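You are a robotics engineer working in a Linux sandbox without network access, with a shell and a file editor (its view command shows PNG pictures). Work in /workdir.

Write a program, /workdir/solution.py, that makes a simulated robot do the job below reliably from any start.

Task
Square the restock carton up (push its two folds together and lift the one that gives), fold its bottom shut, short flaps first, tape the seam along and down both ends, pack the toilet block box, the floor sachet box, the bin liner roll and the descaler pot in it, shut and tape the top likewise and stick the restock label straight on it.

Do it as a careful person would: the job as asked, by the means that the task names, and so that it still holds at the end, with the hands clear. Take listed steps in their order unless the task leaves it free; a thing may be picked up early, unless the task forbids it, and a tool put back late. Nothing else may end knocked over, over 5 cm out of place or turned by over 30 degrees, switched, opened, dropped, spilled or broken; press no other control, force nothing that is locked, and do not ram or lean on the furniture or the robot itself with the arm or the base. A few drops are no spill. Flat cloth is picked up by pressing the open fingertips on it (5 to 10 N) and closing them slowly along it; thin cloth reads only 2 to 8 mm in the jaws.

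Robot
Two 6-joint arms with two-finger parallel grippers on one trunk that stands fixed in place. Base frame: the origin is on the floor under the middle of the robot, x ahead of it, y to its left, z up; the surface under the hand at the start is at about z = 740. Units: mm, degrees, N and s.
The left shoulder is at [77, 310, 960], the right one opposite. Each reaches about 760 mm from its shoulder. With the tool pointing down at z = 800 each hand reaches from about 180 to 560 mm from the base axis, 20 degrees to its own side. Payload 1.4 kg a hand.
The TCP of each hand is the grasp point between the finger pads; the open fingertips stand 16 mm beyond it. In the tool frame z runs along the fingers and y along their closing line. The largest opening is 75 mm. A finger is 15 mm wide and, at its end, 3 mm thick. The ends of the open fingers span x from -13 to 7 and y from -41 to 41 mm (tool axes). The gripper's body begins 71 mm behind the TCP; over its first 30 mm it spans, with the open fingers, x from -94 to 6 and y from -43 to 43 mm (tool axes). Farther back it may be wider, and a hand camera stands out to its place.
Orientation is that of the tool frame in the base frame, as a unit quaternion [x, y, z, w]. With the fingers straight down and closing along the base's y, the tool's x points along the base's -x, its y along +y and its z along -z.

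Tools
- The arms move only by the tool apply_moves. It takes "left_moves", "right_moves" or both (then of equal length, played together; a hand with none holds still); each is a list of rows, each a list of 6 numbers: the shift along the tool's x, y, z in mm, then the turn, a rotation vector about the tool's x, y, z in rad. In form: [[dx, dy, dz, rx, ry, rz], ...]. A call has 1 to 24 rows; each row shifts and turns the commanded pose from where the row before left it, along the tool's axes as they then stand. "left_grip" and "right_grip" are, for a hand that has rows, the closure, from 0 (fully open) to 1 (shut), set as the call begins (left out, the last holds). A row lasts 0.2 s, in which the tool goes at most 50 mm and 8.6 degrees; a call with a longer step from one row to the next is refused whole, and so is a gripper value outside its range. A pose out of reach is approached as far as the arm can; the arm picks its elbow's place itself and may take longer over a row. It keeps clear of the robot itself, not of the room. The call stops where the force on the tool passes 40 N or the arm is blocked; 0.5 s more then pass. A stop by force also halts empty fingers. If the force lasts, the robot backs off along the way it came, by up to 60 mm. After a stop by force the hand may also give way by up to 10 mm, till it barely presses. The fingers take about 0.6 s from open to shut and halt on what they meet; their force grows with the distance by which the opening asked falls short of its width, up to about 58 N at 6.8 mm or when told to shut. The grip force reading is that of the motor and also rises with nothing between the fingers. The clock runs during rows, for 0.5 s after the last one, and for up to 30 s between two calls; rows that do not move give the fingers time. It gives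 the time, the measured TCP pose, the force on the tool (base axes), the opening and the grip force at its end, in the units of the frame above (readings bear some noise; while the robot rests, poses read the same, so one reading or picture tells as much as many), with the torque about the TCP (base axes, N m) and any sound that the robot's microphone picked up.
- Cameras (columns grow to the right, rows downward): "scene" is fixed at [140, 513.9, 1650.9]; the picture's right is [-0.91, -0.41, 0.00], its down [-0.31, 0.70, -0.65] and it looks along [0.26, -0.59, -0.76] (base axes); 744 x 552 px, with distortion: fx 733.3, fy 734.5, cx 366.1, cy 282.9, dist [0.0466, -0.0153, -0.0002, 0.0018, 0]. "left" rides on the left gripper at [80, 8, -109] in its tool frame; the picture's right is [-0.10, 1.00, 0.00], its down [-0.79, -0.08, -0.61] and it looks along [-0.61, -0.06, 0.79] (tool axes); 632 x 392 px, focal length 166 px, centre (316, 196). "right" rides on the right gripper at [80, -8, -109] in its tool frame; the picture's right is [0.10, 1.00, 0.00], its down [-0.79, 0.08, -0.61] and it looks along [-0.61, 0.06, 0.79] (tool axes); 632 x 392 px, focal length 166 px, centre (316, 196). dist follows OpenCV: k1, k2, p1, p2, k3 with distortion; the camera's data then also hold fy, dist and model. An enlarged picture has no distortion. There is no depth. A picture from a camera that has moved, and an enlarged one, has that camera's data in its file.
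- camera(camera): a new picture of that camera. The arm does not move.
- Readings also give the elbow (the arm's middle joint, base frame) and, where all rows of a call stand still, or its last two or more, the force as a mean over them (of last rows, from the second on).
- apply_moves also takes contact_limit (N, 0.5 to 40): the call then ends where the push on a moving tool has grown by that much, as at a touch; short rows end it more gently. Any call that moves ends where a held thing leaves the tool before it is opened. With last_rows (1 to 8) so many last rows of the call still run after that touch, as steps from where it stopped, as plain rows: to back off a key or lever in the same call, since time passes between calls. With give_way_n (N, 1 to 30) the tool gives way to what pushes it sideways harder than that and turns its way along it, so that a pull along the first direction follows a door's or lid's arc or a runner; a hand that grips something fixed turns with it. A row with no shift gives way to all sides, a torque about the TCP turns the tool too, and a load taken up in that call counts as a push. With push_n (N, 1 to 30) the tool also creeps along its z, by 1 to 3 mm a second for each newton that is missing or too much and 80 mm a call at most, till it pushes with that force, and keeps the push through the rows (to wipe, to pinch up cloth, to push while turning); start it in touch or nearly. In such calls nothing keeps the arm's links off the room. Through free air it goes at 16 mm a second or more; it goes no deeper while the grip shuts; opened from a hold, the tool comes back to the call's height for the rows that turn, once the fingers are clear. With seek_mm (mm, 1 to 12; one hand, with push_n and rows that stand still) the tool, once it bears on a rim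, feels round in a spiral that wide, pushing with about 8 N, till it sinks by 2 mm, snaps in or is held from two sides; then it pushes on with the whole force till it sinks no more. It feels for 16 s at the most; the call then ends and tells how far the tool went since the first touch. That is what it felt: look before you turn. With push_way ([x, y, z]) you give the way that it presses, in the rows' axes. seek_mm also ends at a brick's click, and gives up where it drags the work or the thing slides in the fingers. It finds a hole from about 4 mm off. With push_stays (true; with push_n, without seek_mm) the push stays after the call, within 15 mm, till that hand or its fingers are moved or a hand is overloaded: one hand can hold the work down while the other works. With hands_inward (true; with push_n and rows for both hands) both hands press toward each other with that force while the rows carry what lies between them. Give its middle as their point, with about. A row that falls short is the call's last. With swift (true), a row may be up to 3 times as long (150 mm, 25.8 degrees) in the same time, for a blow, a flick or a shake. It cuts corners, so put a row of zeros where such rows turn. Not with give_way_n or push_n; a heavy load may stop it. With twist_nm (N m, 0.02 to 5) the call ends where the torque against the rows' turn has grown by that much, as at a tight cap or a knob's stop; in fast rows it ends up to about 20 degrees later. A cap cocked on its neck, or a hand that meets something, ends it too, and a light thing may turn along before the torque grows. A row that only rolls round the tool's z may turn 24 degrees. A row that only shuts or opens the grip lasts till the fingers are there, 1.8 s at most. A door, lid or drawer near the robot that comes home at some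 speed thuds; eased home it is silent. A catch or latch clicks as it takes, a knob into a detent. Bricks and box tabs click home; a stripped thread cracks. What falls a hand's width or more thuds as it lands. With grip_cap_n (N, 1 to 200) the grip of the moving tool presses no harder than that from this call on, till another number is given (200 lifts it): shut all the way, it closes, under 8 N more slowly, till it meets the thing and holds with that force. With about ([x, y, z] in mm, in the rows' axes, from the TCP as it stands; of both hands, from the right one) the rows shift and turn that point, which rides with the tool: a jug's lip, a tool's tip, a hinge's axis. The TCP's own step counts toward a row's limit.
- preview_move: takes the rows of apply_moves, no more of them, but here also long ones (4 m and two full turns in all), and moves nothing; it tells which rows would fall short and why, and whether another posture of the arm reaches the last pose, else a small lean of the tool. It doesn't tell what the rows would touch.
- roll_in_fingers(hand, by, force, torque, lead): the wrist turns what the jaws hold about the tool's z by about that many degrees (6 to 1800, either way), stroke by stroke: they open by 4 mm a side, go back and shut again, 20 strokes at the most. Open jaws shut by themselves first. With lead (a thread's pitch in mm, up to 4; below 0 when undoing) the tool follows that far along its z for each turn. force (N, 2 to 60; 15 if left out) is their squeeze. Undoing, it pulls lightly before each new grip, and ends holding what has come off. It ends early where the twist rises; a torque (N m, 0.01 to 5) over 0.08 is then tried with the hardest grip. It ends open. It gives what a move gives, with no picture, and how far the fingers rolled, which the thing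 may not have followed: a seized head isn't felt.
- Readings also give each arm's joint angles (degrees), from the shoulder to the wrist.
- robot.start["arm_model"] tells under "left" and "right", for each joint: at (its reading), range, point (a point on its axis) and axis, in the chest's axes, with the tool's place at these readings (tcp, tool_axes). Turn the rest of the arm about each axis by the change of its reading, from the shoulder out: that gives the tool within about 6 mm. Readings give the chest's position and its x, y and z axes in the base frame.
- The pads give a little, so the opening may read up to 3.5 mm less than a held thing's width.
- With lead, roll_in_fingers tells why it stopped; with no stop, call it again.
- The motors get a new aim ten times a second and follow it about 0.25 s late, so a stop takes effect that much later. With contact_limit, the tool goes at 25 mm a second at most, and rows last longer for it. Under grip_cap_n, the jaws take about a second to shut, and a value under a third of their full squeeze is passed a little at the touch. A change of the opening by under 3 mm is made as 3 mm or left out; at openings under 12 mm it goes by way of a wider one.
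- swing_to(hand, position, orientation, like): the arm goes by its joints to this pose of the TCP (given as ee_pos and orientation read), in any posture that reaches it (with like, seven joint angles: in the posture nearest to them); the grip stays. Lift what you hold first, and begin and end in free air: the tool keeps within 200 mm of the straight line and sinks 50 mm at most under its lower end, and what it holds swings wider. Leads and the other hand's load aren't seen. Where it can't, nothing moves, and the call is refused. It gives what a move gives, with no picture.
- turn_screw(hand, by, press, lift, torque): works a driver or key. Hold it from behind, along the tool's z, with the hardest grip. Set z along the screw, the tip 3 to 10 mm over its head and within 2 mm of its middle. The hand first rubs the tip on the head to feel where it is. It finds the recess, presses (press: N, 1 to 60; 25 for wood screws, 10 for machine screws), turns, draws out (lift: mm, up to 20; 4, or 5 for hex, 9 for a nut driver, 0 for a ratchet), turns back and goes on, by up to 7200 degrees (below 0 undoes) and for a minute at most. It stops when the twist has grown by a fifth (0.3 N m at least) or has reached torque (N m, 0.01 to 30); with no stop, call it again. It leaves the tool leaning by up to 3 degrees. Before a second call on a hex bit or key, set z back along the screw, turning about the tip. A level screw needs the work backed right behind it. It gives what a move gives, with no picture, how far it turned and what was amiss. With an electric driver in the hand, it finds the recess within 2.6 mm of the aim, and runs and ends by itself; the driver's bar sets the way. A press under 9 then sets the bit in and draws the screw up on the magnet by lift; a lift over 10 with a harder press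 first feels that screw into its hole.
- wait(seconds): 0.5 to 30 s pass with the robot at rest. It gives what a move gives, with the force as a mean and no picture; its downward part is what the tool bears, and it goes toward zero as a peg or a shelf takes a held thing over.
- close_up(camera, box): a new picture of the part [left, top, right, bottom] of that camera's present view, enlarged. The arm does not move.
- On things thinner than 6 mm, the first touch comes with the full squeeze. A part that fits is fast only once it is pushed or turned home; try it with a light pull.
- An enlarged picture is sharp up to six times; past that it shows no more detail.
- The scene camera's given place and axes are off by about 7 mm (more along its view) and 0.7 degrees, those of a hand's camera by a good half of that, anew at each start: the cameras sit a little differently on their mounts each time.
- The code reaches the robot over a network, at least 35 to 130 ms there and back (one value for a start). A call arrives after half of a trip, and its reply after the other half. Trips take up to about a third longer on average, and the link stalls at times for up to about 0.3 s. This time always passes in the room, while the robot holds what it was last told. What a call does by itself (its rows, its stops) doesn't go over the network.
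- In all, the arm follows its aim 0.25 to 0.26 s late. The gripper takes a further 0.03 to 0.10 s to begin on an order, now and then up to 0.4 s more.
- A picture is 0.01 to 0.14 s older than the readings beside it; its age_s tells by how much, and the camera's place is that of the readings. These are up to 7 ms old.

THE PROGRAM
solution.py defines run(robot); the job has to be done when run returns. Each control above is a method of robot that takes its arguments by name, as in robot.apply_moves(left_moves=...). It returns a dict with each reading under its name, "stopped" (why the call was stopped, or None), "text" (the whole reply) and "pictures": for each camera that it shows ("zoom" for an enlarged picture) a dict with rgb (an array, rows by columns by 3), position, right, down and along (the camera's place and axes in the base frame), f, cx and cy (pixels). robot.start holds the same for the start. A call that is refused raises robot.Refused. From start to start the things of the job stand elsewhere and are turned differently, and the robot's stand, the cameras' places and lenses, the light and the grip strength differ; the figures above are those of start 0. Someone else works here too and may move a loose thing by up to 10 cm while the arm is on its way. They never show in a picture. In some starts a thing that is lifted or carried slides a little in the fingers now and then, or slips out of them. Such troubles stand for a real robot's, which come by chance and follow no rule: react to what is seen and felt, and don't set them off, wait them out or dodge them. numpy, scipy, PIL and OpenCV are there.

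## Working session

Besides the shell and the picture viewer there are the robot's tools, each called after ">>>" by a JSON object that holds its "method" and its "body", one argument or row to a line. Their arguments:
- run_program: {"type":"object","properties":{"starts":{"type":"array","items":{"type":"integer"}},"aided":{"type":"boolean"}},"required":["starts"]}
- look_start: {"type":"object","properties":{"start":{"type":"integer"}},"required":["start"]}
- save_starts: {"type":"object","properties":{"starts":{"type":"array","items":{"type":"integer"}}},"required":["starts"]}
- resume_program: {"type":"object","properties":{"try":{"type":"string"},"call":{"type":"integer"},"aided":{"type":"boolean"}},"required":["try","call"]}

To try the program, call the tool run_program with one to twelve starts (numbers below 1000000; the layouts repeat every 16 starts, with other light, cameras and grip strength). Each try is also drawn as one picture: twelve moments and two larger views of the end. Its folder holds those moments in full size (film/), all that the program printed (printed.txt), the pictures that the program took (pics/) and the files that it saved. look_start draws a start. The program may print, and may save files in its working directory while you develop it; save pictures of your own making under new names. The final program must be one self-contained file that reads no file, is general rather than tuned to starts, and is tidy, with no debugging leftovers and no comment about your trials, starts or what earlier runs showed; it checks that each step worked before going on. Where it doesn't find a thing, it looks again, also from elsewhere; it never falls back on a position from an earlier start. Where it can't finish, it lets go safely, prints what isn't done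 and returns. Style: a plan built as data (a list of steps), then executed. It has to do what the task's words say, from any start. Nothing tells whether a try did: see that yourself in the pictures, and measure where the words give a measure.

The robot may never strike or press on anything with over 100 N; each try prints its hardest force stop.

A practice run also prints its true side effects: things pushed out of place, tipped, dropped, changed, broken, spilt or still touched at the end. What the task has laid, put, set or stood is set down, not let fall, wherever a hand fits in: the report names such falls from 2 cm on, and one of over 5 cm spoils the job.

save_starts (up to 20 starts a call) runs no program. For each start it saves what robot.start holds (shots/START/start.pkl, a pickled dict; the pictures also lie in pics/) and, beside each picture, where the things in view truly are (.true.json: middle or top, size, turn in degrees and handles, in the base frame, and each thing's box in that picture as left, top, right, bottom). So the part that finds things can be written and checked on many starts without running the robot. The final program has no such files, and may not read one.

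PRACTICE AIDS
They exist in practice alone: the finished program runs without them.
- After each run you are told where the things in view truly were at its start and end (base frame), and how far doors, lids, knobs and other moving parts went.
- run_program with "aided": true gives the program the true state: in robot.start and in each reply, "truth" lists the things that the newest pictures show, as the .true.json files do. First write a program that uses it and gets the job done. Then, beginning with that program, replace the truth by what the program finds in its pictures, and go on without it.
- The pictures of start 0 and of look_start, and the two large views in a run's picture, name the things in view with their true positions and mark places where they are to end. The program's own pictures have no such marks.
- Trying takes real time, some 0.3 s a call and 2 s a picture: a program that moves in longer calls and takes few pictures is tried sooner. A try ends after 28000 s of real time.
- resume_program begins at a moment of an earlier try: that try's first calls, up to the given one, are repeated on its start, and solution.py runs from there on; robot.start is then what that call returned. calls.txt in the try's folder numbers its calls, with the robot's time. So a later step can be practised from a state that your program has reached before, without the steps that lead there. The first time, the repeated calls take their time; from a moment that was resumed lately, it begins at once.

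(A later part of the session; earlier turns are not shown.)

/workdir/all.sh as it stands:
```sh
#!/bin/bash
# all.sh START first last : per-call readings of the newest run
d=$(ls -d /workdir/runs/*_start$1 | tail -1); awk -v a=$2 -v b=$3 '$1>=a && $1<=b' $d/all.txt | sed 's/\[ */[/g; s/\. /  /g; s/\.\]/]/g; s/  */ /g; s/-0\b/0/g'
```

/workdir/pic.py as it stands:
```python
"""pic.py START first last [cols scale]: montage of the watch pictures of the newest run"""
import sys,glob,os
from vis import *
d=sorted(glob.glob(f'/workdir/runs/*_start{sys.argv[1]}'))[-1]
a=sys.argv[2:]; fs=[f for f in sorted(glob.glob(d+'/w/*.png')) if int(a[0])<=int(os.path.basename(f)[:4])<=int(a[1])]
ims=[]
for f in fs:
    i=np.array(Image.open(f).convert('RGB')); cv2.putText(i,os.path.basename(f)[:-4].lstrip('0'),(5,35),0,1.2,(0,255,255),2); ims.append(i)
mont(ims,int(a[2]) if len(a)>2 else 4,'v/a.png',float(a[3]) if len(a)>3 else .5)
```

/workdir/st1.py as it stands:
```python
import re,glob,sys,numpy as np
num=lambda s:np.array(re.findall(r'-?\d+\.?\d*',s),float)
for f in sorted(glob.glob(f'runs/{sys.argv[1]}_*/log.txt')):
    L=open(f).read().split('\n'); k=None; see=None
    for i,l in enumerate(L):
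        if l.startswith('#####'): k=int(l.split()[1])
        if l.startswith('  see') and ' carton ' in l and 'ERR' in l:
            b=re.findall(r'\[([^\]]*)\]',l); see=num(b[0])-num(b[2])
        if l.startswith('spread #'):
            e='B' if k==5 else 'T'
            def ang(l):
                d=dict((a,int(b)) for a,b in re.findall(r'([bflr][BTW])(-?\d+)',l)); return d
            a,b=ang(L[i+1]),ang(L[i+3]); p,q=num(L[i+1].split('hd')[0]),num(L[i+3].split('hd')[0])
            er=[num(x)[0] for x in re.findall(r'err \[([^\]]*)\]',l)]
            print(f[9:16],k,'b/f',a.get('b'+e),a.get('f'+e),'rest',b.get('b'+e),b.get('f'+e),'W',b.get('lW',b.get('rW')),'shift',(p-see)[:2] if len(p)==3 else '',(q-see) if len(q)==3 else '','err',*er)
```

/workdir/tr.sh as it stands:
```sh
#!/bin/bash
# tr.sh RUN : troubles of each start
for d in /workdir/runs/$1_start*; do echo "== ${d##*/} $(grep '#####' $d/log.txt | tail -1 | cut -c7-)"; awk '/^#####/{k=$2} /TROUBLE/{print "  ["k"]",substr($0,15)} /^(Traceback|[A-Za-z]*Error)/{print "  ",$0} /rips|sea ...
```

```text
truly, at the start (base frame, mm): restock carton middle [510.0, -186.0, 742.0], turned -88.0 degrees; toilet block box middle [410.0, 25.0, 760.0], turned -13.0 degrees; restock carton inside top [465.0, -188.0, 828.0], turned -88.0 degrees; floor sachet box middle [549.0, 75.0, 758.0], turned 25.0 degrees; bin liner roll middle [408.0, 142.0, 758.0], turned 35.0 degrees; descaler pot middle [518.0, 255.0, 760.0], turned -44.0 degrees; restock label middle [749.0, 39.0, 815.0], turned -60.0 degrees; restock carton left bottom flap middle [418.0, -155.0, 749.0], turned to 0.0 degrees (shut 90.0, open 0.0); restock carton front bottom flap middle [416.0, -190.0, 742.0], turned to 0.0 degrees (shut 90.0, open 0.0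); restock carton left wall middle [508.0, -151.0, 749.0], turned to 2.0 degrees (shut 90.0, open 0.0); restock carton back bottom flap middle [423.0, -360.0, 752.0], turned to 0.0 degrees (shut 90.0, open 0.0); restock carton back wall middle [517.0, -356.0, 752.0], turned to 178.0 degrees (shut 90.0, open 0.0); restock carton left top flap middle [598.0, -147.0, 749.0], turned to 0.0 degrees (shut 90.0, open 0.0); restock carton front top flap middle [604.0, -182.0, 742.0], turned to 0.0 degrees (shut 90.0, open 0.0); restock carton back top flap middle [610.0, -352.0, 752.0], turned to 0.0 degrees (shut 90.0, open 0.0)
truly, at the end (base frame, mm): restock carton middle [545.0, -147.0, 792.0], turned -82.0 degrees; toilet block box middle [495.0, -103.0, 767.0], turned 99.0 degrees; restock carton inside top [459.0, -158.0, 748.0], turned -82.0 degrees; floor sachet box middle [515.0, -210.0, 765.0], turned -72.0 degrees; bin liner roll middle [428.0, -134.0, 765.0], turned 101.0 degrees; restock label middle [443.0, -165.0, 845.0], turned -79.0 degrees; restock carton right top flap middle [468.0, -240.0, 839.0], turned to 89.7 degrees (shut 90.0, open 0.0); restock carton right wall middle [476.0, -282.0, 792.0], turned to 87.8 degrees (shut 90.0, open 0.0); restock carton back top flap middle [417.0, -171.0, 843.0], turned to 89.9 degrees (shut 90.0, open 0.0); restock carton back wall middle [374.0, -177.0, 792.0], turned to 92.2 degrees (shut 90.0, open 0.0); restock carton front top flap middle [502.0, -153.0, 843.0], turned to 89.7 degrees (shut 90.0, open 0.0); restock carton back bottom flap middle [416.0, -171.0, 742.0], turned to 90.0 degrees (shut 90.0, open 0.0); restock carton left top flap middle [450.0, -83.0, 839.0], turned to 89.7 degrees (shut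 90.0, open 0.0); red tape gun middle [589.0, -652.0, 769.0], turned -1.0 degrees; restock carton front bottom flap middle [502.0, -153.0, 742.0], turned to 90.0 degrees (shut 90.0, open 0.0)
truly, parts that move: restock carton left bottom flap turns from 90 (shut) to 0 (open) degrees: 0 at the start, 0 to 133.5 on the way, 89.7 at the end; restock carton front bottom flap turns from 90 (shut) to 0 (open) degrees: 0 at the start, -40.3 to 90.3 on the way, 90 at the end; restock carton left wall turns from 90 (shut) to 0 (open) degrees: 2 at the start, 2 to 135 on the way, 87.8 at the end; restock carton back bottom flap turns from 90 (shut) to 0 (open) degrees: 0 at the start, -47.5 to 90.3 on the way, 90 at the end; restock carton back wall turns from 90 (shut) to 0 (open) degrees: 178 at the start, 45 to 178 on the way, 92.2 at the end; restock carton left top flap turns from 90 (shut) to 0 (open) degrees: 0 at the start, 0 to 126.2 on the way, 89.7 at the end; restock carton front top flap turns from 90 (shut) to 0 (open) degrees: 0 at the start, -50.9 to 89.8 on the way, 89.7 at the end; restock carton back top flap turns from 90 (shut) to 0 (open) degrees: 0 at the start, -36.4 to 90.3 on the way, 89.9 at the end

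start 93: the program ran to its end; ended at 1600 s after 795 calls; force stops 0; side effects: none; picture: runs/076_start93/film.png
truly, at the start (base frame, mm): toilet block box middle [413.0, 52.0, 760.0], turned -89.0 degrees; restock carton inside top [425.0, -135.0, 828.0], turned -90.0 degrees; floor sachet box middle [512.0, 168.0, 758.0], turned -58.0 degrees; bin liner roll middle [341.0, 87.0, 758.0], turned -95.0 degrees; descaler pot middle [394.0, 235.0, 760.0], turned 109.0 degrees; restock label middle [645.0, 115.0, 815.0], turned -90.0 degrees; restock carton left bottom flap middle [380.0, -100.0, 749.0], turned to 0.0 degrees (shut 90.0, open 0.0); restock carton front bottom flap middle [376.0, -135.0, 742.0], turned to 0.0 degrees (shut 90.0, open 0.0); restock carton left wall middle [470.0, -100.0, 749.0], turned to 2.0 degrees (shut 90.0, open 0.0); restock carton back bottom flap middle [376.0, -305.0, 752.0], turned to 0.0 degrees (shut 90.0, open 0.0); restock carton right bottom flap middle [380.0, -340.0, 745.0], turned to -0.0 degrees (shut 90.0, open 0.0); restock carton back wall middle [470.0, -305.0, 752.0], turned to 178.0 degrees (shut 90.0, open 0.0); restock carton left top flap middle [560.0, -100.0, 749.0], turned to 0.0 degrees (shut 90.0, open 0.0); restock carton right wall middle [470.0, -340.0, 745.0], turned to 2.0 degrees (shut 90.0, open 0.0); restock carton front top flap middle [564.0, -135.0, 742.0], turned to 0.0 degrees (shut 90.0, open 0.0); restock carton back top flap middle [564.0, -305.0, 752.0], turned to 0.0 degrees (shut 90.0, open 0.0)
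truly, at the end (base frame, mm): restock carton middle [542.0, -111.0, 792.0], turned -83.0 degrees; toilet block box middle [484.0, -61.0, 767.0], turned 100.0 degrees; restock carton inside top [456.0, -122.0, 748.0], turned -83.0 degrees; floor sachet box middle [513.0, -173.0, 765.0], turned -71.0 degrees; bin liner roll middle [424.0, -97.0, 765.0], turned -80.0 degrees; descaler pot middle [451.0, -188.0, 768.0], turned 10.0 degrees; restock label middle [446.0, -124.0, 845.0], turned -83.0 degrees; restock carton right top flap middle [465.0, -203.0, 839.0], turned to 89.7 degrees (shut 90.0, open 0.0); restock carton right wall middle [471.0, -246.0, 792.0], turned to 87.7 degrees (shut 90.0, open 0.0); red tape gun middle [498.0, -574.0, 769.0], turned 10.0 degrees; restock carton back top flap middle [413.0, -134.0, 843.0], turned to 90.0 degrees (shut 90.0, open 0.0); restock carton back wall middle [371.0, -139.0, 792.0], turned to 92.3 degrees (shut 90.0, open 0.0); restock carton front top flap middle [499.0, -117.0, 843.0], turned to 89.9 degrees (shut 90.0, open 0.0); restock carton back bottom flap middle [413.0, -134.0, 742.0], turned to 90.0 degrees (shut 90.0, open 0.0)
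truly, parts that move: restock carton left bottom flap turns from 90 (shut) to 0 (open) degrees: 0 at the start, 0 to 137.5 on the way, 89.7 at the end; restock carton front bottom flap turns from 90 (shut) to 0 (open) degrees: 0 at the start, -29.3 to 90.3 on the way, 90 at the end; restock carton left wall turns from 90 (shut) to 0 (open) degrees: 2 at the start, 2 to 135 on the way, 87.7 at the end; restock carton back bottom flap turns from 90 (shut) to 0 (open) degrees: 0 at the start, -51.5 to 90 on the way, 90 at the end; restock carton right bottom flap turns from 90 (shut) to 0 (open) degrees: -0 at the start, -0 to 137.2 on the way, 89.7 at the end; restock carton back wall turns from 90 (shut) to 0 (open) degrees: 178 at the start, 45 to 178 on the way, 92.3 at the end; restock carton left top flap turns from 90 (shut) to 0 (open) degrees: 0 at the start, 0 to 126.3 on the way, 89.7 at the end; restock carton right wall turns from 90 (shut) to 0 (open) degrees: 2 at the start, 2 to 135 on the way, 87.7 at the end

start 94: the program ran to its end; ended at 1728 s after 850 calls; force stops 0; side effects: floor sachet box was let fall 2 cm into its place; picture: runs/076_start94/film.png
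truly, at the start (base frame, mm): restock carton middle [373.0, -67.0, 742.0], turned -66.0 degrees; toilet block box middle [300.0, 134.0, 760.0], turned -165.0 degrees; restock carton inside top [332.0, -85.0, 828.0], turned -66.0 degrees; floor sachet box middle [419.0, 158.0, 758.0], turned -141.0 degrees; bin liner roll middle [518.0, 317.0, 758.0], turned 11.0 degrees; descaler pot middle [269.0, 247.0, 760.0], turned -105.0 degrees; restock label middle [583.0, 125.0, 815.0], turned -106.0 degrees; restock carton left bottom flap middle [277.0, -71.0, 749.0], turned to 0.0 degrees (shut 90.0, open 0.0); restock carton front bottom flap middle [287.0, -105.0, 742.0], turned to 0.0 degrees (shut 90.0, open 0.0); restock carton left wall middle [359.0, -35.0, 749.0], turned to 2.0 degrees (shut 90.0, open 0.0); restock carton left top flap middle [441.0, 2.0, 749.0], turned to 0.0 degrees (shut 90.0, open 0.0); restock carton back bottom flap middle [356.0, -260.0, 752.0], turned to 0.0 degrees (shut 90.0, open 0.0); restock carton front top flap middle [459.0, -29.0, 742.0], turned to 0.0 degrees (shut 90.0, open 0.0); restock carton back wall middle [442.0, -222.0, 752.0], turned to 178.0 degrees (shut 90.0, open 0.0); restock carton right bottom flap middle [374.0, -291.0, 745.0], turned to -0.0 degrees (shut 90.0, open 0.0); restock carton right wall middle [456.0, -254.0, 745.0], turned to 2.0 degrees (shut 90.0, open 0.0)
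truly, at the end (base frame, mm): restock carton middle [578.0, -105.0, 792.0], turned -82.0 degrees; toilet block box middle [527.0, -65.0, 767.0], turned 100.0 degrees; restock carton inside top [492.0, -117.0, 748.0], turned -82.0 degrees; floor sachet box middle [555.0, -171.0, 765.0], turned 107.0 degrees; bin liner roll middle [465.0, -82.0, 765.0], turned -81.0 degrees; descaler pot middle [486.0, -174.0, 768.0], turned -120.0 degrees; restock label middle [476.0, -117.0, 845.0], turned -81.0 degrees; red tape gun middle [425.0, -467.0, 769.0], turned 31.0 degrees; restock carton right top flap middle [503.0, -199.0, 839.0], turned to 89.7 degrees (shut 90.0, open 0.0); restock carton right wall middle [510.0, -241.0, 792.0], turned to 87.7 degrees (shut 90.0, open 0.0); restock carton back top flap middle [450.0, -130.0, 843.0], turned to 90.0 degrees (shut 90.0, open 0.0); restock carton back wall middle [407.0, -136.0, 792.0], turned to 92.3 degrees (shut 90.0, open 0.0); restock carton back bottom flap middle [450.0, -130.0, 742.0], turned to 90.0 degrees (shut 90.0, open 0.0); restock carton front top flap middle [535.0, -111.0, 843.0], turned to 90.0 degrees (shut 90.0, open 0.0)
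truly, parts that move: restock carton left bottom flap turns from 90 (shut) to 0 (open) degrees: 0 at the start, 0 to 134.4 on the way, 89.7 at the end; restock carton front bottom flap turns from 90 (shut) to 0 (open) degrees: 0 at the start, -18 to 90.3 on the way, 90 at the end; restock carton left wall turns from 90 (shut) to 0 (open) degrees: 2 at the start, 2 to 135 on the way, 87.7 at the end; restock carton left top flap turns from 90 (shut) to 0 (open) degrees: 0 at the start, 0 to 126.2 on the way, 89.7 at the end; restock carton back bottom flap turns from 90 (shut) to 0 (open) degrees: 0 at the start, -34.2 to 90.3 on the way, 90 at the end; restock carton front top flap turns from 90 (shut) to 0 (open) degrees: 0 at the start, -44.3 to 90.1 on the way, 90 at the end; restock carton back wall turns from 90 (shut) to 0 (open) degrees: 178 at the start, 45 to 178 on the way, 92.3 at the end; restock carton right bottom flap turns from 90 (shut) to 0 (open) degrees: -0 at the start, -0 to 137.3 on the way, 89.7 at the end
```

```bash
cd /workdir && ./tr.sh 076 | cut -c1-210; python3 st1.py 076 | cut -c1-200
```

```text
== 076_start80 32 draw the hands clear t 1377.9 call 689 cpu 201 real 3494 MB 291 2260
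 { rips 1 9 2}
 { seam 0.98}
 [18] 'the descaler pot was not where it had been') [833, 457, 317, 303, 107]
 { rips 2 9 3}
 { seam 1.0}
 { stuck [1.2 5.5] -1.39 [80. 72.3]}
 {PRINT The job is done.}
== 076_start81 32 draw the hands clear t 1431.8 call 725 cpu 200 real 3639 MB 281 2215
 { rips 1 8 2}
 { seam 1.0}
 [17] 'the bin liner roll was not where it had been') [833, 452, 359, 317, 303, 107]
 { rips 2 10 3}
 { seam 1.0}
 { stuck [-3. -6.5] 0.48 [80. 72.5]}
 {PRINT The job is done.}
== 076_start82 32 draw the hands clear t 1600.8 call 775 cpu 258 real 4043 MB 295 3062
 [6] 'a short flap is caught') [833, 434]
 { rips 1 9 2}
 { seam 1.0}
 [12] 'the robot stopped: stopped in row 6 (left hand): the held thing left the tool; the commanded pose is now the measured one') [833, 333, 32, 36, 36, 409]
 [14] 'the carton was not where it had been') [833, 400, 389, 107]
 { rips 2 10 3}
 { seam 1.0}
 { stuck [-4.7 1.9] -0.64 [80. 72.4]}
 {PRINT The job is done.}
== 076_start84 31 press the label down t 1936.1 call 885 cpu 430 real 4727 MB 300 3517
 [5] 'the carton is not to be found') [833, 413, 89]
 [6] 'the carton was not where it had been') [833, 425, 389, 107]
 [7] 'the short flaps do not go down') [833, 469]
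 { rips 1 9 2}
 { seam 0.96}
 { rips 2 8 3}
 { seam 1.0}
== 076_start85 32 draw the hands clear t 1688.1 call 812 cpu 289 real 4273 MB 283 3268
 [1] 'the robot stopped: stopped in row 4 (right hand): the held thing left the tool; the commanded pose is now the measured one') [833, 165, 150, 359, 318, 429, 36, 409]
 [6] 'a finger has missed its short flap') [833, 436]
 { rips 1 10 2}
 { seam 0.98}
 { rips 1 10 3}
 { seam 1.0}
 { stuck [-3.4 4.6] -0.7 [80. 67.7]}
 {PRINT The job is done.}
== 076_start87 4 lay the tape gun ready t 546.0 call 271 cpu 119 real 1481 MB 278 1888
 [11] 'the robot stopped: stopped in row 24 (right hand): the arm was blocked; the commanded pose is now the measured one') [833, 631, 585, 154, 436, 429, 36, 409]
 [11] 'the robot stopped: stopped in row 8 (right hand): the held thing left the tool; the commanded pose is now the measured one') [556, 533, 351, 154, 436, 429, 36, 409
 [11] 'the tape gun is not to be found') [558, 89]
 [11] 'the tape gun is not to be found') [558, 89]
 [4] 'there is no place to put the tape gun') [833, 502, 357]
 [4] 'the tape gun is not to be found') [558, 89]
 [4] 'the tape gun is not to be found') [558, 89]
 Traceback (most recent call last):
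== 076_start88 1 make room for the carton t 710.9 call 283 cpu 290 real 1858 MB 285 2073
 [1] 'the robot stopped: stopped in row 9 (right hand): the held thing left the tool; the commanded pose is now the measured one') [833, 168, 150, 360, 351, 154, 436, 429
 [6] 'the carton was not where it had been') [833, 425, 389, 107]
 [6] 'the flap is not in the jaws') [833, 420, 230, 207]
 [1] 'there is no place to square the carton up') [833, 164, 134]
 [1] 'there is no place to square the carton up') [833, 164, 134]
 [1] 'the flat carton is not to be found') [560, 540, 89]
 [1] 'the flat carton is not to be found') [560, 540, 89]
 Traceback (most recent call last):
== 076_start89 32 draw the hands clear t 1450.2 call 712 cpu 222 real 3670 MB 282 2461
 { rips 1 9 2}
 { seam 1.0}
 { rips 2 10 2}
 { seam 1.0}
 { stuck [-4.1 8.1] 1.49 [80. 72.]}
 {PRINT The job is done.}
== 076_start90 32 draw the hands clear t 1608.0 call 805 cpu 207 real 3983 MB 290 2916
 [11] 'the tape does not take on the end wall') [833, 636]
 { rips 1 9 2}
 { seam 1.0}
 [12] 'the robot stopped: stopped in row 6 (left hand): the arm was blocked (hand on something outside); the commanded pose is now the measured one') [833, 333, 27, 36, 4
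 { rips 2 10 3}
 { seam 1.0}
 [28] 'the carton has slipped from between the hands') [833, 694, 59, 31]
 { stuck [7.7 9.4] -3.05 [80. 67.2]}
 {PRINT The job is done.}
== 076_start91 32 draw the hands clear t 1543.3 call 791 cpu 215 real 3934 MB 278 2716
 { rips 1 10 2}
 [11] 'the roller is stuck') [833, 651, 600]
 { rips 1 10 2}
 { seam 1.0}
 { rips 2 10 3}
 { seam 1.0}
 [29] 'the label is still on its feeder') [833, 720]
 { stuck [-1.5 0. ] 2.74 [80. 68.6]}
 {PRINT The job is done.}
== 076_start93 32 draw the hands clear t 1595.0 call 794 cpu 262 real 4014 MB 298 2683
 [7] 'the short flaps do not go down') [833, 469]
 [7] 'the short flaps do not go down') [833, 469]
 [7] 'the short flaps do not go down') [833, 469]
 { rips 1 9 2}
 { seam 0.96}
 [12] 'the carton is not to be found') [833, 336, 89]
 { rips 2 10 3}
 { seam 1.0}
 { stuck [-4.1 7.4] 0.13 [80. 71.1]}
 {PRINT The job is done.}
== 076_start94 32 draw the hands clear t 1722.8 call 849 cpu 250 real 4239 MB 286 3378
 [1] 'the toilet block box was not where it had been') [833, 168, 150, 359, 317, 303, 107]
 [2] 'a fingertip has slipped off its fold') [833, 232, 198]
 [7] 'the short flaps do not go down') [833, 469]
 [7] 'the short flaps do not go down') [833, 469]
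 { rips 1 10 2}
 { seam 1.0}
 { rips 1 9 3}
 { seam 1.0}
 { stuck [-9.3 0.5] 0.1 [80. 67.5]}
 {PRINT The job is done.}
start80 5 b/f -24 -14 rest -16 -10 W 90 shift [-85.  -5.] [-46.  11.   1.] err -49.0 27.0
start80 14 b/f -58 -41 rest -28 -18 W 88 shift [1. 2.] [5. 3. 0.] err -22.0 -2.0
start81 5 b/f -42 -37 rest -19 -14 W 86 shift [-3. -1.] [-5.  0.  2.] err 5.0 -5.0
start81 14 b/f -40 -46 rest -16 -21 W 88 shift [1. 1.] [-4.  0.  0.] err 1.0 12.0
start82 5 b/f -24 -12 rest -3 -2 W 93 shift [-66. -12.] [-60.   9.  38.] err -48.0 22.0
start82 5 b/f -50 -39 rest -20 -15 W 88 shift [-4.  0.] [-3.  0.  1.] err 1.0 -3.0
start82 14 b/f -32 -52 rest -12 -19 W 88 shift [-35.  -7.] [-71. -13.   0.] err -15.0 13.0
start84 5 b/f -53 -12 rest -20 -3 W 93 shift [-63.  -7.] [-27.   8.   6.] err -33.0 17.0
start84 5 b/f -57 -23 rest -25 -5 W 77 shift [-16.   0.] [-23.   2.   1.] err 9.0 -3.0
start84 5 b/f -54 -13 rest -21 -5 W 91 shift [-33.  -9.] [-60.  -5.  -2.] err -7.0 12.0
start84 14 b/f -6 -24 rest 0 2 W 88 shift [-79. -12.] [-77. -22.   1.] err -43.0 19.0
start85 5 b/f -23 -15 rest -10 -10 W 75 shift [-86. -23.] [-50. -22.   0.] err -50.0 25.0
start85 5 b/f -52 -18 rest -27 -15 W 80 shift [-86.  -8.] [-122.   -9.    0.] err -28.0 13.0
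start85 14 b/f -48 -44 rest -22 -20 W 88 shift [-5.  4.] [-5.  3.  0.] err -0.0 -0.0
start87 5 b/f -23 -15 rest -15 -10 W 88 shift [-90.  -4.] [-43.  -1.   1.] err -51.0 22.0
start88 5 b/f -50 -27 rest -18 -7 W 90 shift [-35.  -5.] [-26.  -2.   9.] err -17.0 15.0
start88 5 b/f -58 -24 rest -27 -12 W 78 shift [-31.   2.] [-106.    1.   -3.] err -6.0 9.0
start89 5 b/f -45 -42 rest -20 -17 W 86 shift [-3.  0.] [-3.  1.  1.] err 1.0 -2.0
start89 14 b/f -42 -41 rest -20 -19 W 88 shift [4. 1.] [3. 0. 1.] err 0.0 0.0
start90 5 b/f -50 -38 rest -21 -15 W 84 shift [-4.  1.] [-5.  0.  0.] err 3.0 -5.0
start90 14 b/f -35 -51 rest -14 -19 W 90 shift [-47.  -8.] [-80. -20.   1.] err -35.0 21.0
start91 5 b/f -48 -40 rest -21 -14 W 83 shift [-5.  2.] [-4.  8.  0.] err -0.0 2.0
start91 14 b/f -15 -22 rest 2 0 W 88 shift [-75. -13.] [-77. -14.   0.] err -53.0 19.0
start93 5 b/f -52 -29 rest -22 -11 W 85 shift [-6.  1.] [-8.  2.  1.] err 4.0 -4.0
start93 14 b/f -39 -47 rest -17 -20 W 88 shift [0. 2.] [-2.  1.  0.] err 3.0 4.0
start94 5 b/f -22 -7 rest -16 -5 W 83 shift [-93. -11.] [-109.  -20.    0.] err -32.0 19.0
start94 14 b/f -47 -44 rest -22 -20 W 88 shift [0. 5.] [-2.  4.  0.] err -0.0 2.0
```

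```bash
cd /workdir && for s in 80 81 82 84 85 87 89 90 91 93 94; do awk -v s=$s '/##### (5|14) /{p=1; printf "\n%s %s:",s,$2} /##### (6|15) /{p=0} p&&/astride/{printf " sc %s",$4} p&&/ moved /{printf " mv%.0f",$2} p&&/lags/{sub(/.*lags /,""); sub(/\] \[.*/,"]"); gsub(/\.[0-9]*/,""); gsub(/ +/," "); printf " %s",$0}' runs/076_start$s/log.txt; done; echo; awk '/##### 5 /{p=1} /##### 6 /{p=0} p' runs/076_start87/log.txt | cut -c1-200;  awk '/##### 5 /{p=1} /##### 6 /{p=0} p' runs/076_start89/log.txt | cut -c1-200
```

```text
80 5: sc 0.69 mv0 [3 5] [11 10 ] [14 11] [4 6] [-48 -25]
80 14: sc 0.41 mv0 [5 3] [10 7] [10 5] [-12 3] [-22 2]
81 5: sc 0.71 mv0 [5 4] [11 8] [15 9] [7 6] [3 4]
81 14: sc 0.48 mv6 [5 6] [ 8 11] [11 11 ] [2 6] [ -0 -12]
82 5: sc 0.55 mv0 [4 4] [12 9 ] [13 7] [ -5 -10] [-45 -19]
82 5: sc 0.47 mv14 [1 1] [6 4 ] [9 4] [3 5 ] [1 3]
82 14: sc 0.55 mv19
82 14: sc 0.16 mv0 [4 4] [11 6] [11 5] [2 4] [-16 -11]
84 5: sc 0.71 mv0 [3 4] [13 7] [15 6] [-1 -7 ] [-32 -16 ]
84 5: sc 0.6 mv0 [-5 -3] [3 1] [8 5] [9 7] [7 4 ]
84 5: sc 0.44 mv0 [-6 -0] [1 2 ] [5 4] [ -8 -10] [ -8 -11]
84 14: sc 0.36 mv37 [1 5] [9 9] [13 8] [-1 -8 ] [-41 -16]
85 5: sc 0.67 mv0 [4 5] [10 10] [13 9] [-1 -3] [-49 -23]
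85 5: sc 0.71 mv0 [6 6] [7 8] [-8 -5] [-24 -12 ] [-27 -12 ]
85 14: sc 0.35 mv4 [4 3] [12 6] [14 6] [1 2] [0 0]
87 5: sc 0.66 mv0 [5 2] [12 7] [13 7] [-1 -0] [-49 -19]
89 5: sc 0.7 mv0 [4 4] [12 7] [12 6] [0 4] [0 2]
89 14: sc 0.48 mv16 [5 3 ] [10 8 ] [11 4 ] [ 0 -0] [ 0 -0]
90 5: sc 0.61 mv3 [6 4] [13 9] [12 8] [4 5] [2 5]
90 5:
90 14: sc 0.34 mv0 [5 5] [12 9] [14 8] [3 0] [-36 -19]
91 5: sc 0.69 mv0 [2 3] [11 6] [14 7] [3 4] [-0 -1]
91 5:
91 14: sc 0.41 mv14 [5 2] [12 8] [15 4 ] [-6 -8] [-51 -18]
93 5: sc 0.65 mv0 [4 3] [10 10] [13 7] [4 5] [2 4]
93 14: sc 0.23 mv21 [3 3] [11 7 ] [13 6] [4 4] [ 2 -3]
94 5: sc 0.38 mv0 [7 3] [10 9] [10 4] [-48 -19] [-30 -17]
94 14: sc 0.33 mv0 [5 4] [11 7] [9 6] [-0 3] [-0 -2 ]
##### 5 spread the long bottom flaps t 261.3 call 132 cpu 68 real 859 MB 278 1840
   astride both score 0.66 [  0. -10.   2.] [ 6. -6.  5.] [-1. -9.  4.] [ 6. -4.  7.]
   moved 0.0
  see 16 carton 1 [ 437. -128.  876.] 100 [61. 32.] ERR [-3.  5.  0.] 4.1
   lags [5.6 2.3] [0.6 0.3]
   lags [12.3  7.5] [2.  1.1]
   lags [13.3  7.5] [3.4 1.9]
   lags [-1.5 -0.9] [3.3 1.8]
   lags [-49.6 -19.9] [-2.  -0.4]
spread #149 t298 | l [ 228. -148.  976.] err [-51.   2.  -7.] F[ 0. -1.  3.] w66 | r [ 615. -119.  988.] err [ 22. -10.  -1.] F[-4. -0. -1.] w66
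      [ 350. -137.  877.] hd 101 z [   1.   -2. -100.] bB-23 bW96 fB-15 fT1 lB1 lT0 lW84 rB0 rW84
free #151 t302 | l [ 354. -132. 1052.] err [ 1.  2. -4.] F[ 6. -5.  2.] w66 | r [ 521. -123. 1050.] err [ 0. -2.  1.] F[-10.   3.  -4.] w66
      [ 397. -134.  877.] hd 91 z [   0.    0. -100.] bB-15 bT0 bW92 fB-10 fT1 lB1 lW88 rB0 rW88
  see 17 carton 1 [ 402. -134.  876.] 91 [40. 33.] ERR [ 5. -0. -0.] 0.1
##### 5 spread the long bottom flaps t 286.4 call 151 cpu 68 real 892 MB 282 1852
   astride both score 0.7 [ -2. -10.   2.] [ 6. -6.  5.] [ 2. -9.  4.] [ 8. -4.  5.]
  see 18 carton 1 [ 473. -128.  876.] 102 [26. 45.] ERR [ 8.  1. -0.] 6.0
   moved 0.0
  see 19 carton 2 [ 466. -133.  876.] 99 [61. 48.] ERR [-1. -4. -0.] 2.9
   lags [4.9 4.4] [0.5 0.5]
   lags [12.7  7.5] [1.9 1.3]
   lags [12.8  6.7] [3.3 2. ]
   lags [0.8 4.9] [3.4 2.6]
   lags [0.3 2.4] [3.5 2.8]
spread #172 t328 | l [ 308. -152.  983.] err [ 1. -2. -0.] F[10.  0.  4.] w67 | r [ 620. -120.  987.] err [-2. -1. -3.] F[-7. -1.  4.] w66
      [ 464. -129.  876.] hd 96 z [   0.    0. -100.] bB-45 bT0 bW94 fB-42 fT3 lB0 lW86 rB0 rW86
free #174 t331 | l [ 382. -142. 1031.] err [-2.  1. -5.] F[ 5. -4. -0.] w66 | r [ 547. -131. 1058.] err [-0. -1. -4.] F[-1.  1. -3.] w66
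      [ 464. -128.  877.] hd 97 z [  -2.    0. -100.] bB-20 bW94 fB-17 fT2 lB0 lT0 lW86 rB0 rW86
  see 20 carton 1 [ 466. -129.  876.] 98 [33. 33.] ERR [ 3.  0. -0.] 1.6
  see 21 carton 3 [ 465. -130.  876.] 98 [48. 41.] ERR [ 3. -2. -0.] 1.2
```

```bash
cd /workdir && for s in 80 81 82 84 85 87 89 90 91 93 94; do echo -n "$s: "; grep -E "bar miss|bend miss" runs/076_start$s/log.txt | awk '{printf "%s%.0f ", ($1=="bar"?"| ":""), $3}'; echo; done; grep -B1 -A1 "^barred" runs/076_start93/log.txt | grep -v "^--" | cut -c1-200 | head -12;  grep -A1 "^barred" runs/076_start94/log.txt | grep -v "^--" | cut -c1-200 | head -6; grep -A1 "^barred" runs/076_start84/log.txt | grep -v "^--" | cut -c1-200 | head -4; grep -A1 "^barred" runs/076_start89/log.txt | grep -v "^--" | cut -c1-200 | head -4; awk '/##### 11 /{p=1} p' runs/076_start87/log.txt | cut -c1-220 | grep -v PRINT | head -24
```

```text
80: | 1 5 | 2 3 
81: | 4 3 | 3 6 
82: | 4 2 | 3 6 
84: | 23 | 2 4 | 5 4 
85: | 2 5 | 1 7 
87: | 4 5 
89: | 3 3 | 5 5 
90: | 5 4 | 1 3 
91: | 4 5 | 3 2 
93: | 21 | 21 | 21 | 18 4 | 2 6 
94: | 16 | 17 | 16 2 | 3 4 
   hold a long flap left score 0.68 room 12.0 z [ 0.1 -0.9 -0.3]
barred #189 t385 | l [319. -48. 980.] err [-1.  0. -6.] F[-1.  3.  6.] w2 | r [438. -71. 945.] err [ 1.  1. 21.] F[-1.  1. 12.] w0
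      [ 427. -131.  876.] hd 93 z [  -0.   -0. -100.] bB-25 bT0 bW94 fB-14 lB78 lT1 lW86 rB82 rW86
   hold a long flap left score 0.65 room 10.0 z [ 0.1 -0.9 -0.3]
barred #226 t468 | l [325. -41. 981.] err [-2. -0. -4.] F[-0.  2.  6.] w2 | r [443. -66. 945.] err [ 1.  2. 21.] F[ 2.  1. 14.] w0
      [ 430. -127.  876.] hd 92 z [   0.   -0. -100.] bB-25 bT1 bW94 fB-14 lB78 lT1 lW86 rB82 rW86
   hold a long flap left score 0.62 room 10.0 z [ 0.1 -1.  -0.3]
barred #263 t550 | l [336. -39. 982.] err [-1.  0. -5.] F[-0.  2.  5.] w2 | r [453. -68. 945.] err [ 2.  2. 21.] F[ 4. -0. 14.] w0
      [ 438. -126.  876.] hd 90 z [  -0.   -0. -100.] bB-25 bT1 bW94 fB-14 lB78 lT1 lW86 rB82 rW86
   hold a long flap left score 0.56 room 8.0 z [ 0.  -1.  -0.3]
barred #300 t629 | l [344. -36. 982.] err [-0.  0. -5.] F[-3.  3.  6.] w2 | r [460. -70. 942.] err [ 1.  0. 18.] F[ 3. -0. 13.] w0
      [ 443. -126.  876.] hd 88 z [   0.   -0. -100.] bB-24 bT2 bW94 fB-14 lB81 lT1 lW86 rB83 rW86
barred #252 t540 | l [318. -48. 982.] err [-0.  3. -4.] F[-0.  2.  8.] w2 | r [436. -70. 940.] err [ 0.  1. 16.] F[ 3.  0. 11.] w0
      [ 424. -128.  876.] hd 94 z [   0.   -0. -100.] bB-21 bT1 bW93 fB-14 lB81 lT1 lW87 rB84 rW87
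barred #290 t620 | l [318. -46. 981.] err [ 1. -0. -5.] F[-1.  2.  7.] w3 | r [434. -70. 942.] err [ 1.  1. 17.] F[-1.  0. 12.] w0
      [ 422. -129.  876.] hd 93 z [   0.   -0. -100.] bB-22 bT1 bW94 fB-14 lB79 lT1 lW86 rB82 rW86
barred #329 t706 | l [327. -40. 984.] err [ 0.  0. -4.] F[-1.  1.  7.] w3 | r [442. -70. 941.] err [ 1.  2. 16.] F[ 4.  0. 12.] w0
      [ 425. -130.  876.] hd 89 z [   0.   -0. -100.] bB-22 bT1 bW93 fB-14 lB80 lT1 lW87 rB84 rW87
barred #313 t775 | l [318. -56. 980.] err [ 0.  1. -5.] F[-1.  1.  5.] w3 | r [436. -72. 947.] err [ 1.  3. 23.] F[ 3.  1. 15.] w0
      [ 426. -129.  876.] hd 97 z [   0.   -0. -100.] bB-28 bT1 bW94 fB-14 lB78 lT1 lW86 rB82 rW86
barred #352 t858 | l [312. -54. 980.] err [ 1.  2. -6.] F[-2.  3.  6.] w3 | r [428. -72. 924.] err [-1.  1. -1.] F[0. 0. 2.] w0
      [ 421. -129.  876.] hd 97 z [   0.   -0. -100.] bB-28 bT1 bW92 fB-15 lB99 lT1 lW88 rB101 rW88
barred #207 t429 | l [351. -45. 982.] err [ 0.  0. -3.] F[-0.  2.  7.] w3 | r [466. -66. 922.] err [-1.  1. -2.] F[ 1. -0.  5.] w0
      [ 460. -124.  876.] hd 95 z [   0.    0. -100.] bB-20 bT0 bW92 fB-14 lB97 lT0 lW88 rB97 rW88
barred #519 t1071 | l [342. -57. 898.] err [-2.  2. -5.] F[-2.  3.  8.] w3 | r [462. -72. 837.] err [-0. -2. -4.] F[-3.  1.  4.] w0
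      [ 456. -126.  792.] hd 100 z [ -0.  -0. 100.] bB90 bT-14 bW92 fB90 fT-19 lB90 lT97 lW88 rT98
##### 11 tape the bottom t 453.3 call 218 cpu 105 real 1302 MB 278 1826
  see 23 tape gun 1 [ 634. -426.  769.] 39 [76. 46.] ERR [-4.  1.  0.] 0.4
gripped #224 t467 | l [388. -60. 933.] err [-1.  6.  3.] F[-2.  5. 19.] w44 | r [ 465. -525.  758.] err [ 2. -2.  2.] F[ 1. -1.  2.] w22
      [ 450. -127.  876.] hd 136 z [   0.    0. -100.] bB90 bT0 bW92 fB90 lB90 lT0 lW88 rB90
   seat [0.9 1.9 0.8] 0.88
  >> 227 475.5 ['stopped in row 24 (right hand): the arm was blocked; the commanded pose is now the measured one']
!!!!! TROUBLE Failed('the robot stopped: stopped in row 24 (right hand): the arm was blocked; the commanded pose is now the measured one') [833, 631, 585, 154, 436, 429, 36, 409]
trouble #228 t476 | l [398. -68. 947.] err [0. 0. 0.] F[1. 1. 1.] w44 | r [ 653. -495. 1125.] err [0. 0. 0.] F[ 2. -0. -0.] w22
      [ 456. -135.  876.] hd 136 z [   0.    0. -100.] bB80 bT0 bW92 fB83 lB90 lT0 lW88 rB90
  >> 237 492.9 ['heard: thud', 'stopped in row 8 (right hand): the held thing left the tool; the commanded pose is now the measured one']
!!!!! TROUBLE Failed('the robot stopped: stopped in row 8 (right hand): the held thing left the tool; the commanded pose is now the measured one') [556, 533, 351, 154, 436, 429, 36, 409]
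trouble #238 t493 | l [304. 452. 987.] err [0. 0. 0.] F[ 0. -1. -0.] w64 | r [ 625. -529. 1033.] err [0. 0. 0.] F[ 4. -1.  2.] w0
      [ 455. -137.  876.] hd 137 z [   1.   -0. -100.] fB53 rB89 rT0 rW88
  see 24 tape gun 1 [ 715. -415.  769.] 98 [40. 11.] ERR [36. 11. -3.] -9.3
  see 25 tape gun 2 [ 739. -443.  769.] 92 [43. 16.] ERR [ 60. -18.  -3.] -15.2
  see 26 tape gun 3 [ 711. -428.  769.] 94 [59. 16.] ERR [32. -3. -3.] -12.8
  see 27 tape gun 3 [ 709. -426.  769.] 95 [55. 14.]
!!!!! TROUBLE Failed('the tape gun is not to be found') [558, 89]
trouble #254 t516 | l [304. 452. 987.] err [0. 0. 0.] F[1. 0. 1.] w75 | r [ 582. -262.  992.] err [ 3.  3. -5.] F[7. 0. 2.] w20
      [ 455. -136.  876.] hd 136 z [   0.   -0. -100.] bB53 bT0 bW92 fB53 fT1 lB89 rB89 rT0 rW88
  see 28 tape gun 1 [ 698. -416.  769.] 97 [55. 11.] ERR [19.  9. -3.] -10.3
  see 29 tape gun 2 [ 695. -409.  769.] 101 [48. 11.]
  see 30 tape gun 3 [ 722. -419.  769.] 94 [47. 10.] ERR [43.  6. -3.] -13.1
  see 31 tape gun 3 [ 746. -429.  769.] 87 [42. 11.] ERR [66. -4. -3.] -20.4
```

```bash
cd /workdir && ./all.sh 87 222 238 | cut -d'|' -f1,3; sed -n '225,229p;236,238p' runs/076_start87/calls.txt | cut -c1-250; grep -h -A12 "##### 11 " runs/076_start{80,81,82,89,90,91,93,94}/log.txt | grep -E "seat" | tr '\n' ' '; python3 pic.py 87 224 254 2 0.7
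```

```text
222 466.4 | r [465 -525 758] e[1 -2 2] P[0 0 0] F[0 2 3] w46 q[-40 49 88 40 78 101]
223 467.4 | r [465 -525 758] e[2 -2 2] P[0 0 0] F[1 -1 2] w22 q[-40 49 88 40 78 101]
226 469.4 | r [465 -524 814] e[1 -1 -2] P[0 0 0] F[-2 3 -7] w22 q[-40 43 84 50 78 101]
227 475.5 | r [653 -495 1125] e[0 0 0] P[0 0 0] F[2 0 0] w22 q[-25 24 81 -3 77 49]
230 479.2 | r [653 -494 1124] e[0 0 -1] P[0 0 0] F[1 0 -2] w22 q[-25 24 81 -3 77 49]
231 480.1 | r [656 -497 1140] e[3 -2 16] P[0 0 0] F[6 -3 -1] w22 q[-25 24 81 -8 77 50]
232 482.5 | r [657 -496 1140] e[4 -2 16] P[0 0 0] F[5 -2 -4] w22 q[-25 24 81 -7 77 50]
234 484.2 | r [657 -496 1140] e[4 -1 16] P[0 0 0] F[5 -2 -2] w22 q[-25 24 81 -7 77 50]
236 490.4 | r [652 -495 1106] e[-5 0 -34] P[0 0 0] F[-1 0 -2] w22 q[-25 25 82 -3 78 48]
237 492.9 | r [625 -529 1033] e[0 0 0] P[0 0 0] F[4 -1 2] w0 q[-30 28 82 9 77 70]
225 467.7 s close_up
226 469.4 s apply_moves
227 475.5 s apply_moves
228 475.7 s close_up
229 477.9 s wait
236 490.4 s apply_moves
237 492.9 s apply_moves
238 493.1 s close_up
   seat [ 1.9  1.7 -3.7] 0.91    seat [ 2.1 -0.2 -2.8] 0.9    seat [ 1.7  1.3 -2.9] 0.9    seat [0.7 0.4 1.9] 0.82    seat [3.2 0.9 1.2] 0.77    seat [3.  1.9 1.2] 0.8    seat [ 3.4 -0.2 -0.6] 0.93    seat [3.9 1.9 0.3] 0.89    seat [ 4.3  4.5 -0.1] 0.9    seat [0.4 2.4 0.1] 0.9    seat [-0.6  1.9  0.9] 0.87    seat [-0.9  2.8  1. ] 0.87    seat [ 1.1  1.5 -4.4] 0.92    seat [-0.2  3.  -2.8] 0.9    seat [ 3.4  1.5 -3. ] 0.91    seat [2.1 4.1 2.9] 0.91    seat [2.3 4.5 2.9] 0.91    seat [ 2.3  2.6 -4. ] 0.88    seat [ 3.8  1.1 -4.5] 0.84    seat [ 3.2  1.9 -4.4] 0.83    seat [ 1.9  2.4 -1.9] 0.87    seat [ 2.3  1.1 -0.9] 0.81    seat [ 2.6  1.5 -1.5] 0.83    seat [ 4.3  3.4 -3.2] 0.96    seat [ 4.7  0.9 -2.6] 0.93    seat [ 4.3  1.3 -3. ] 0.93    seat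 [1.9 0.4 1.1] 0.95    seat [0.4 2.2 2.1] 0.92    seat [0.8 3.  1.9] 0.94 
```

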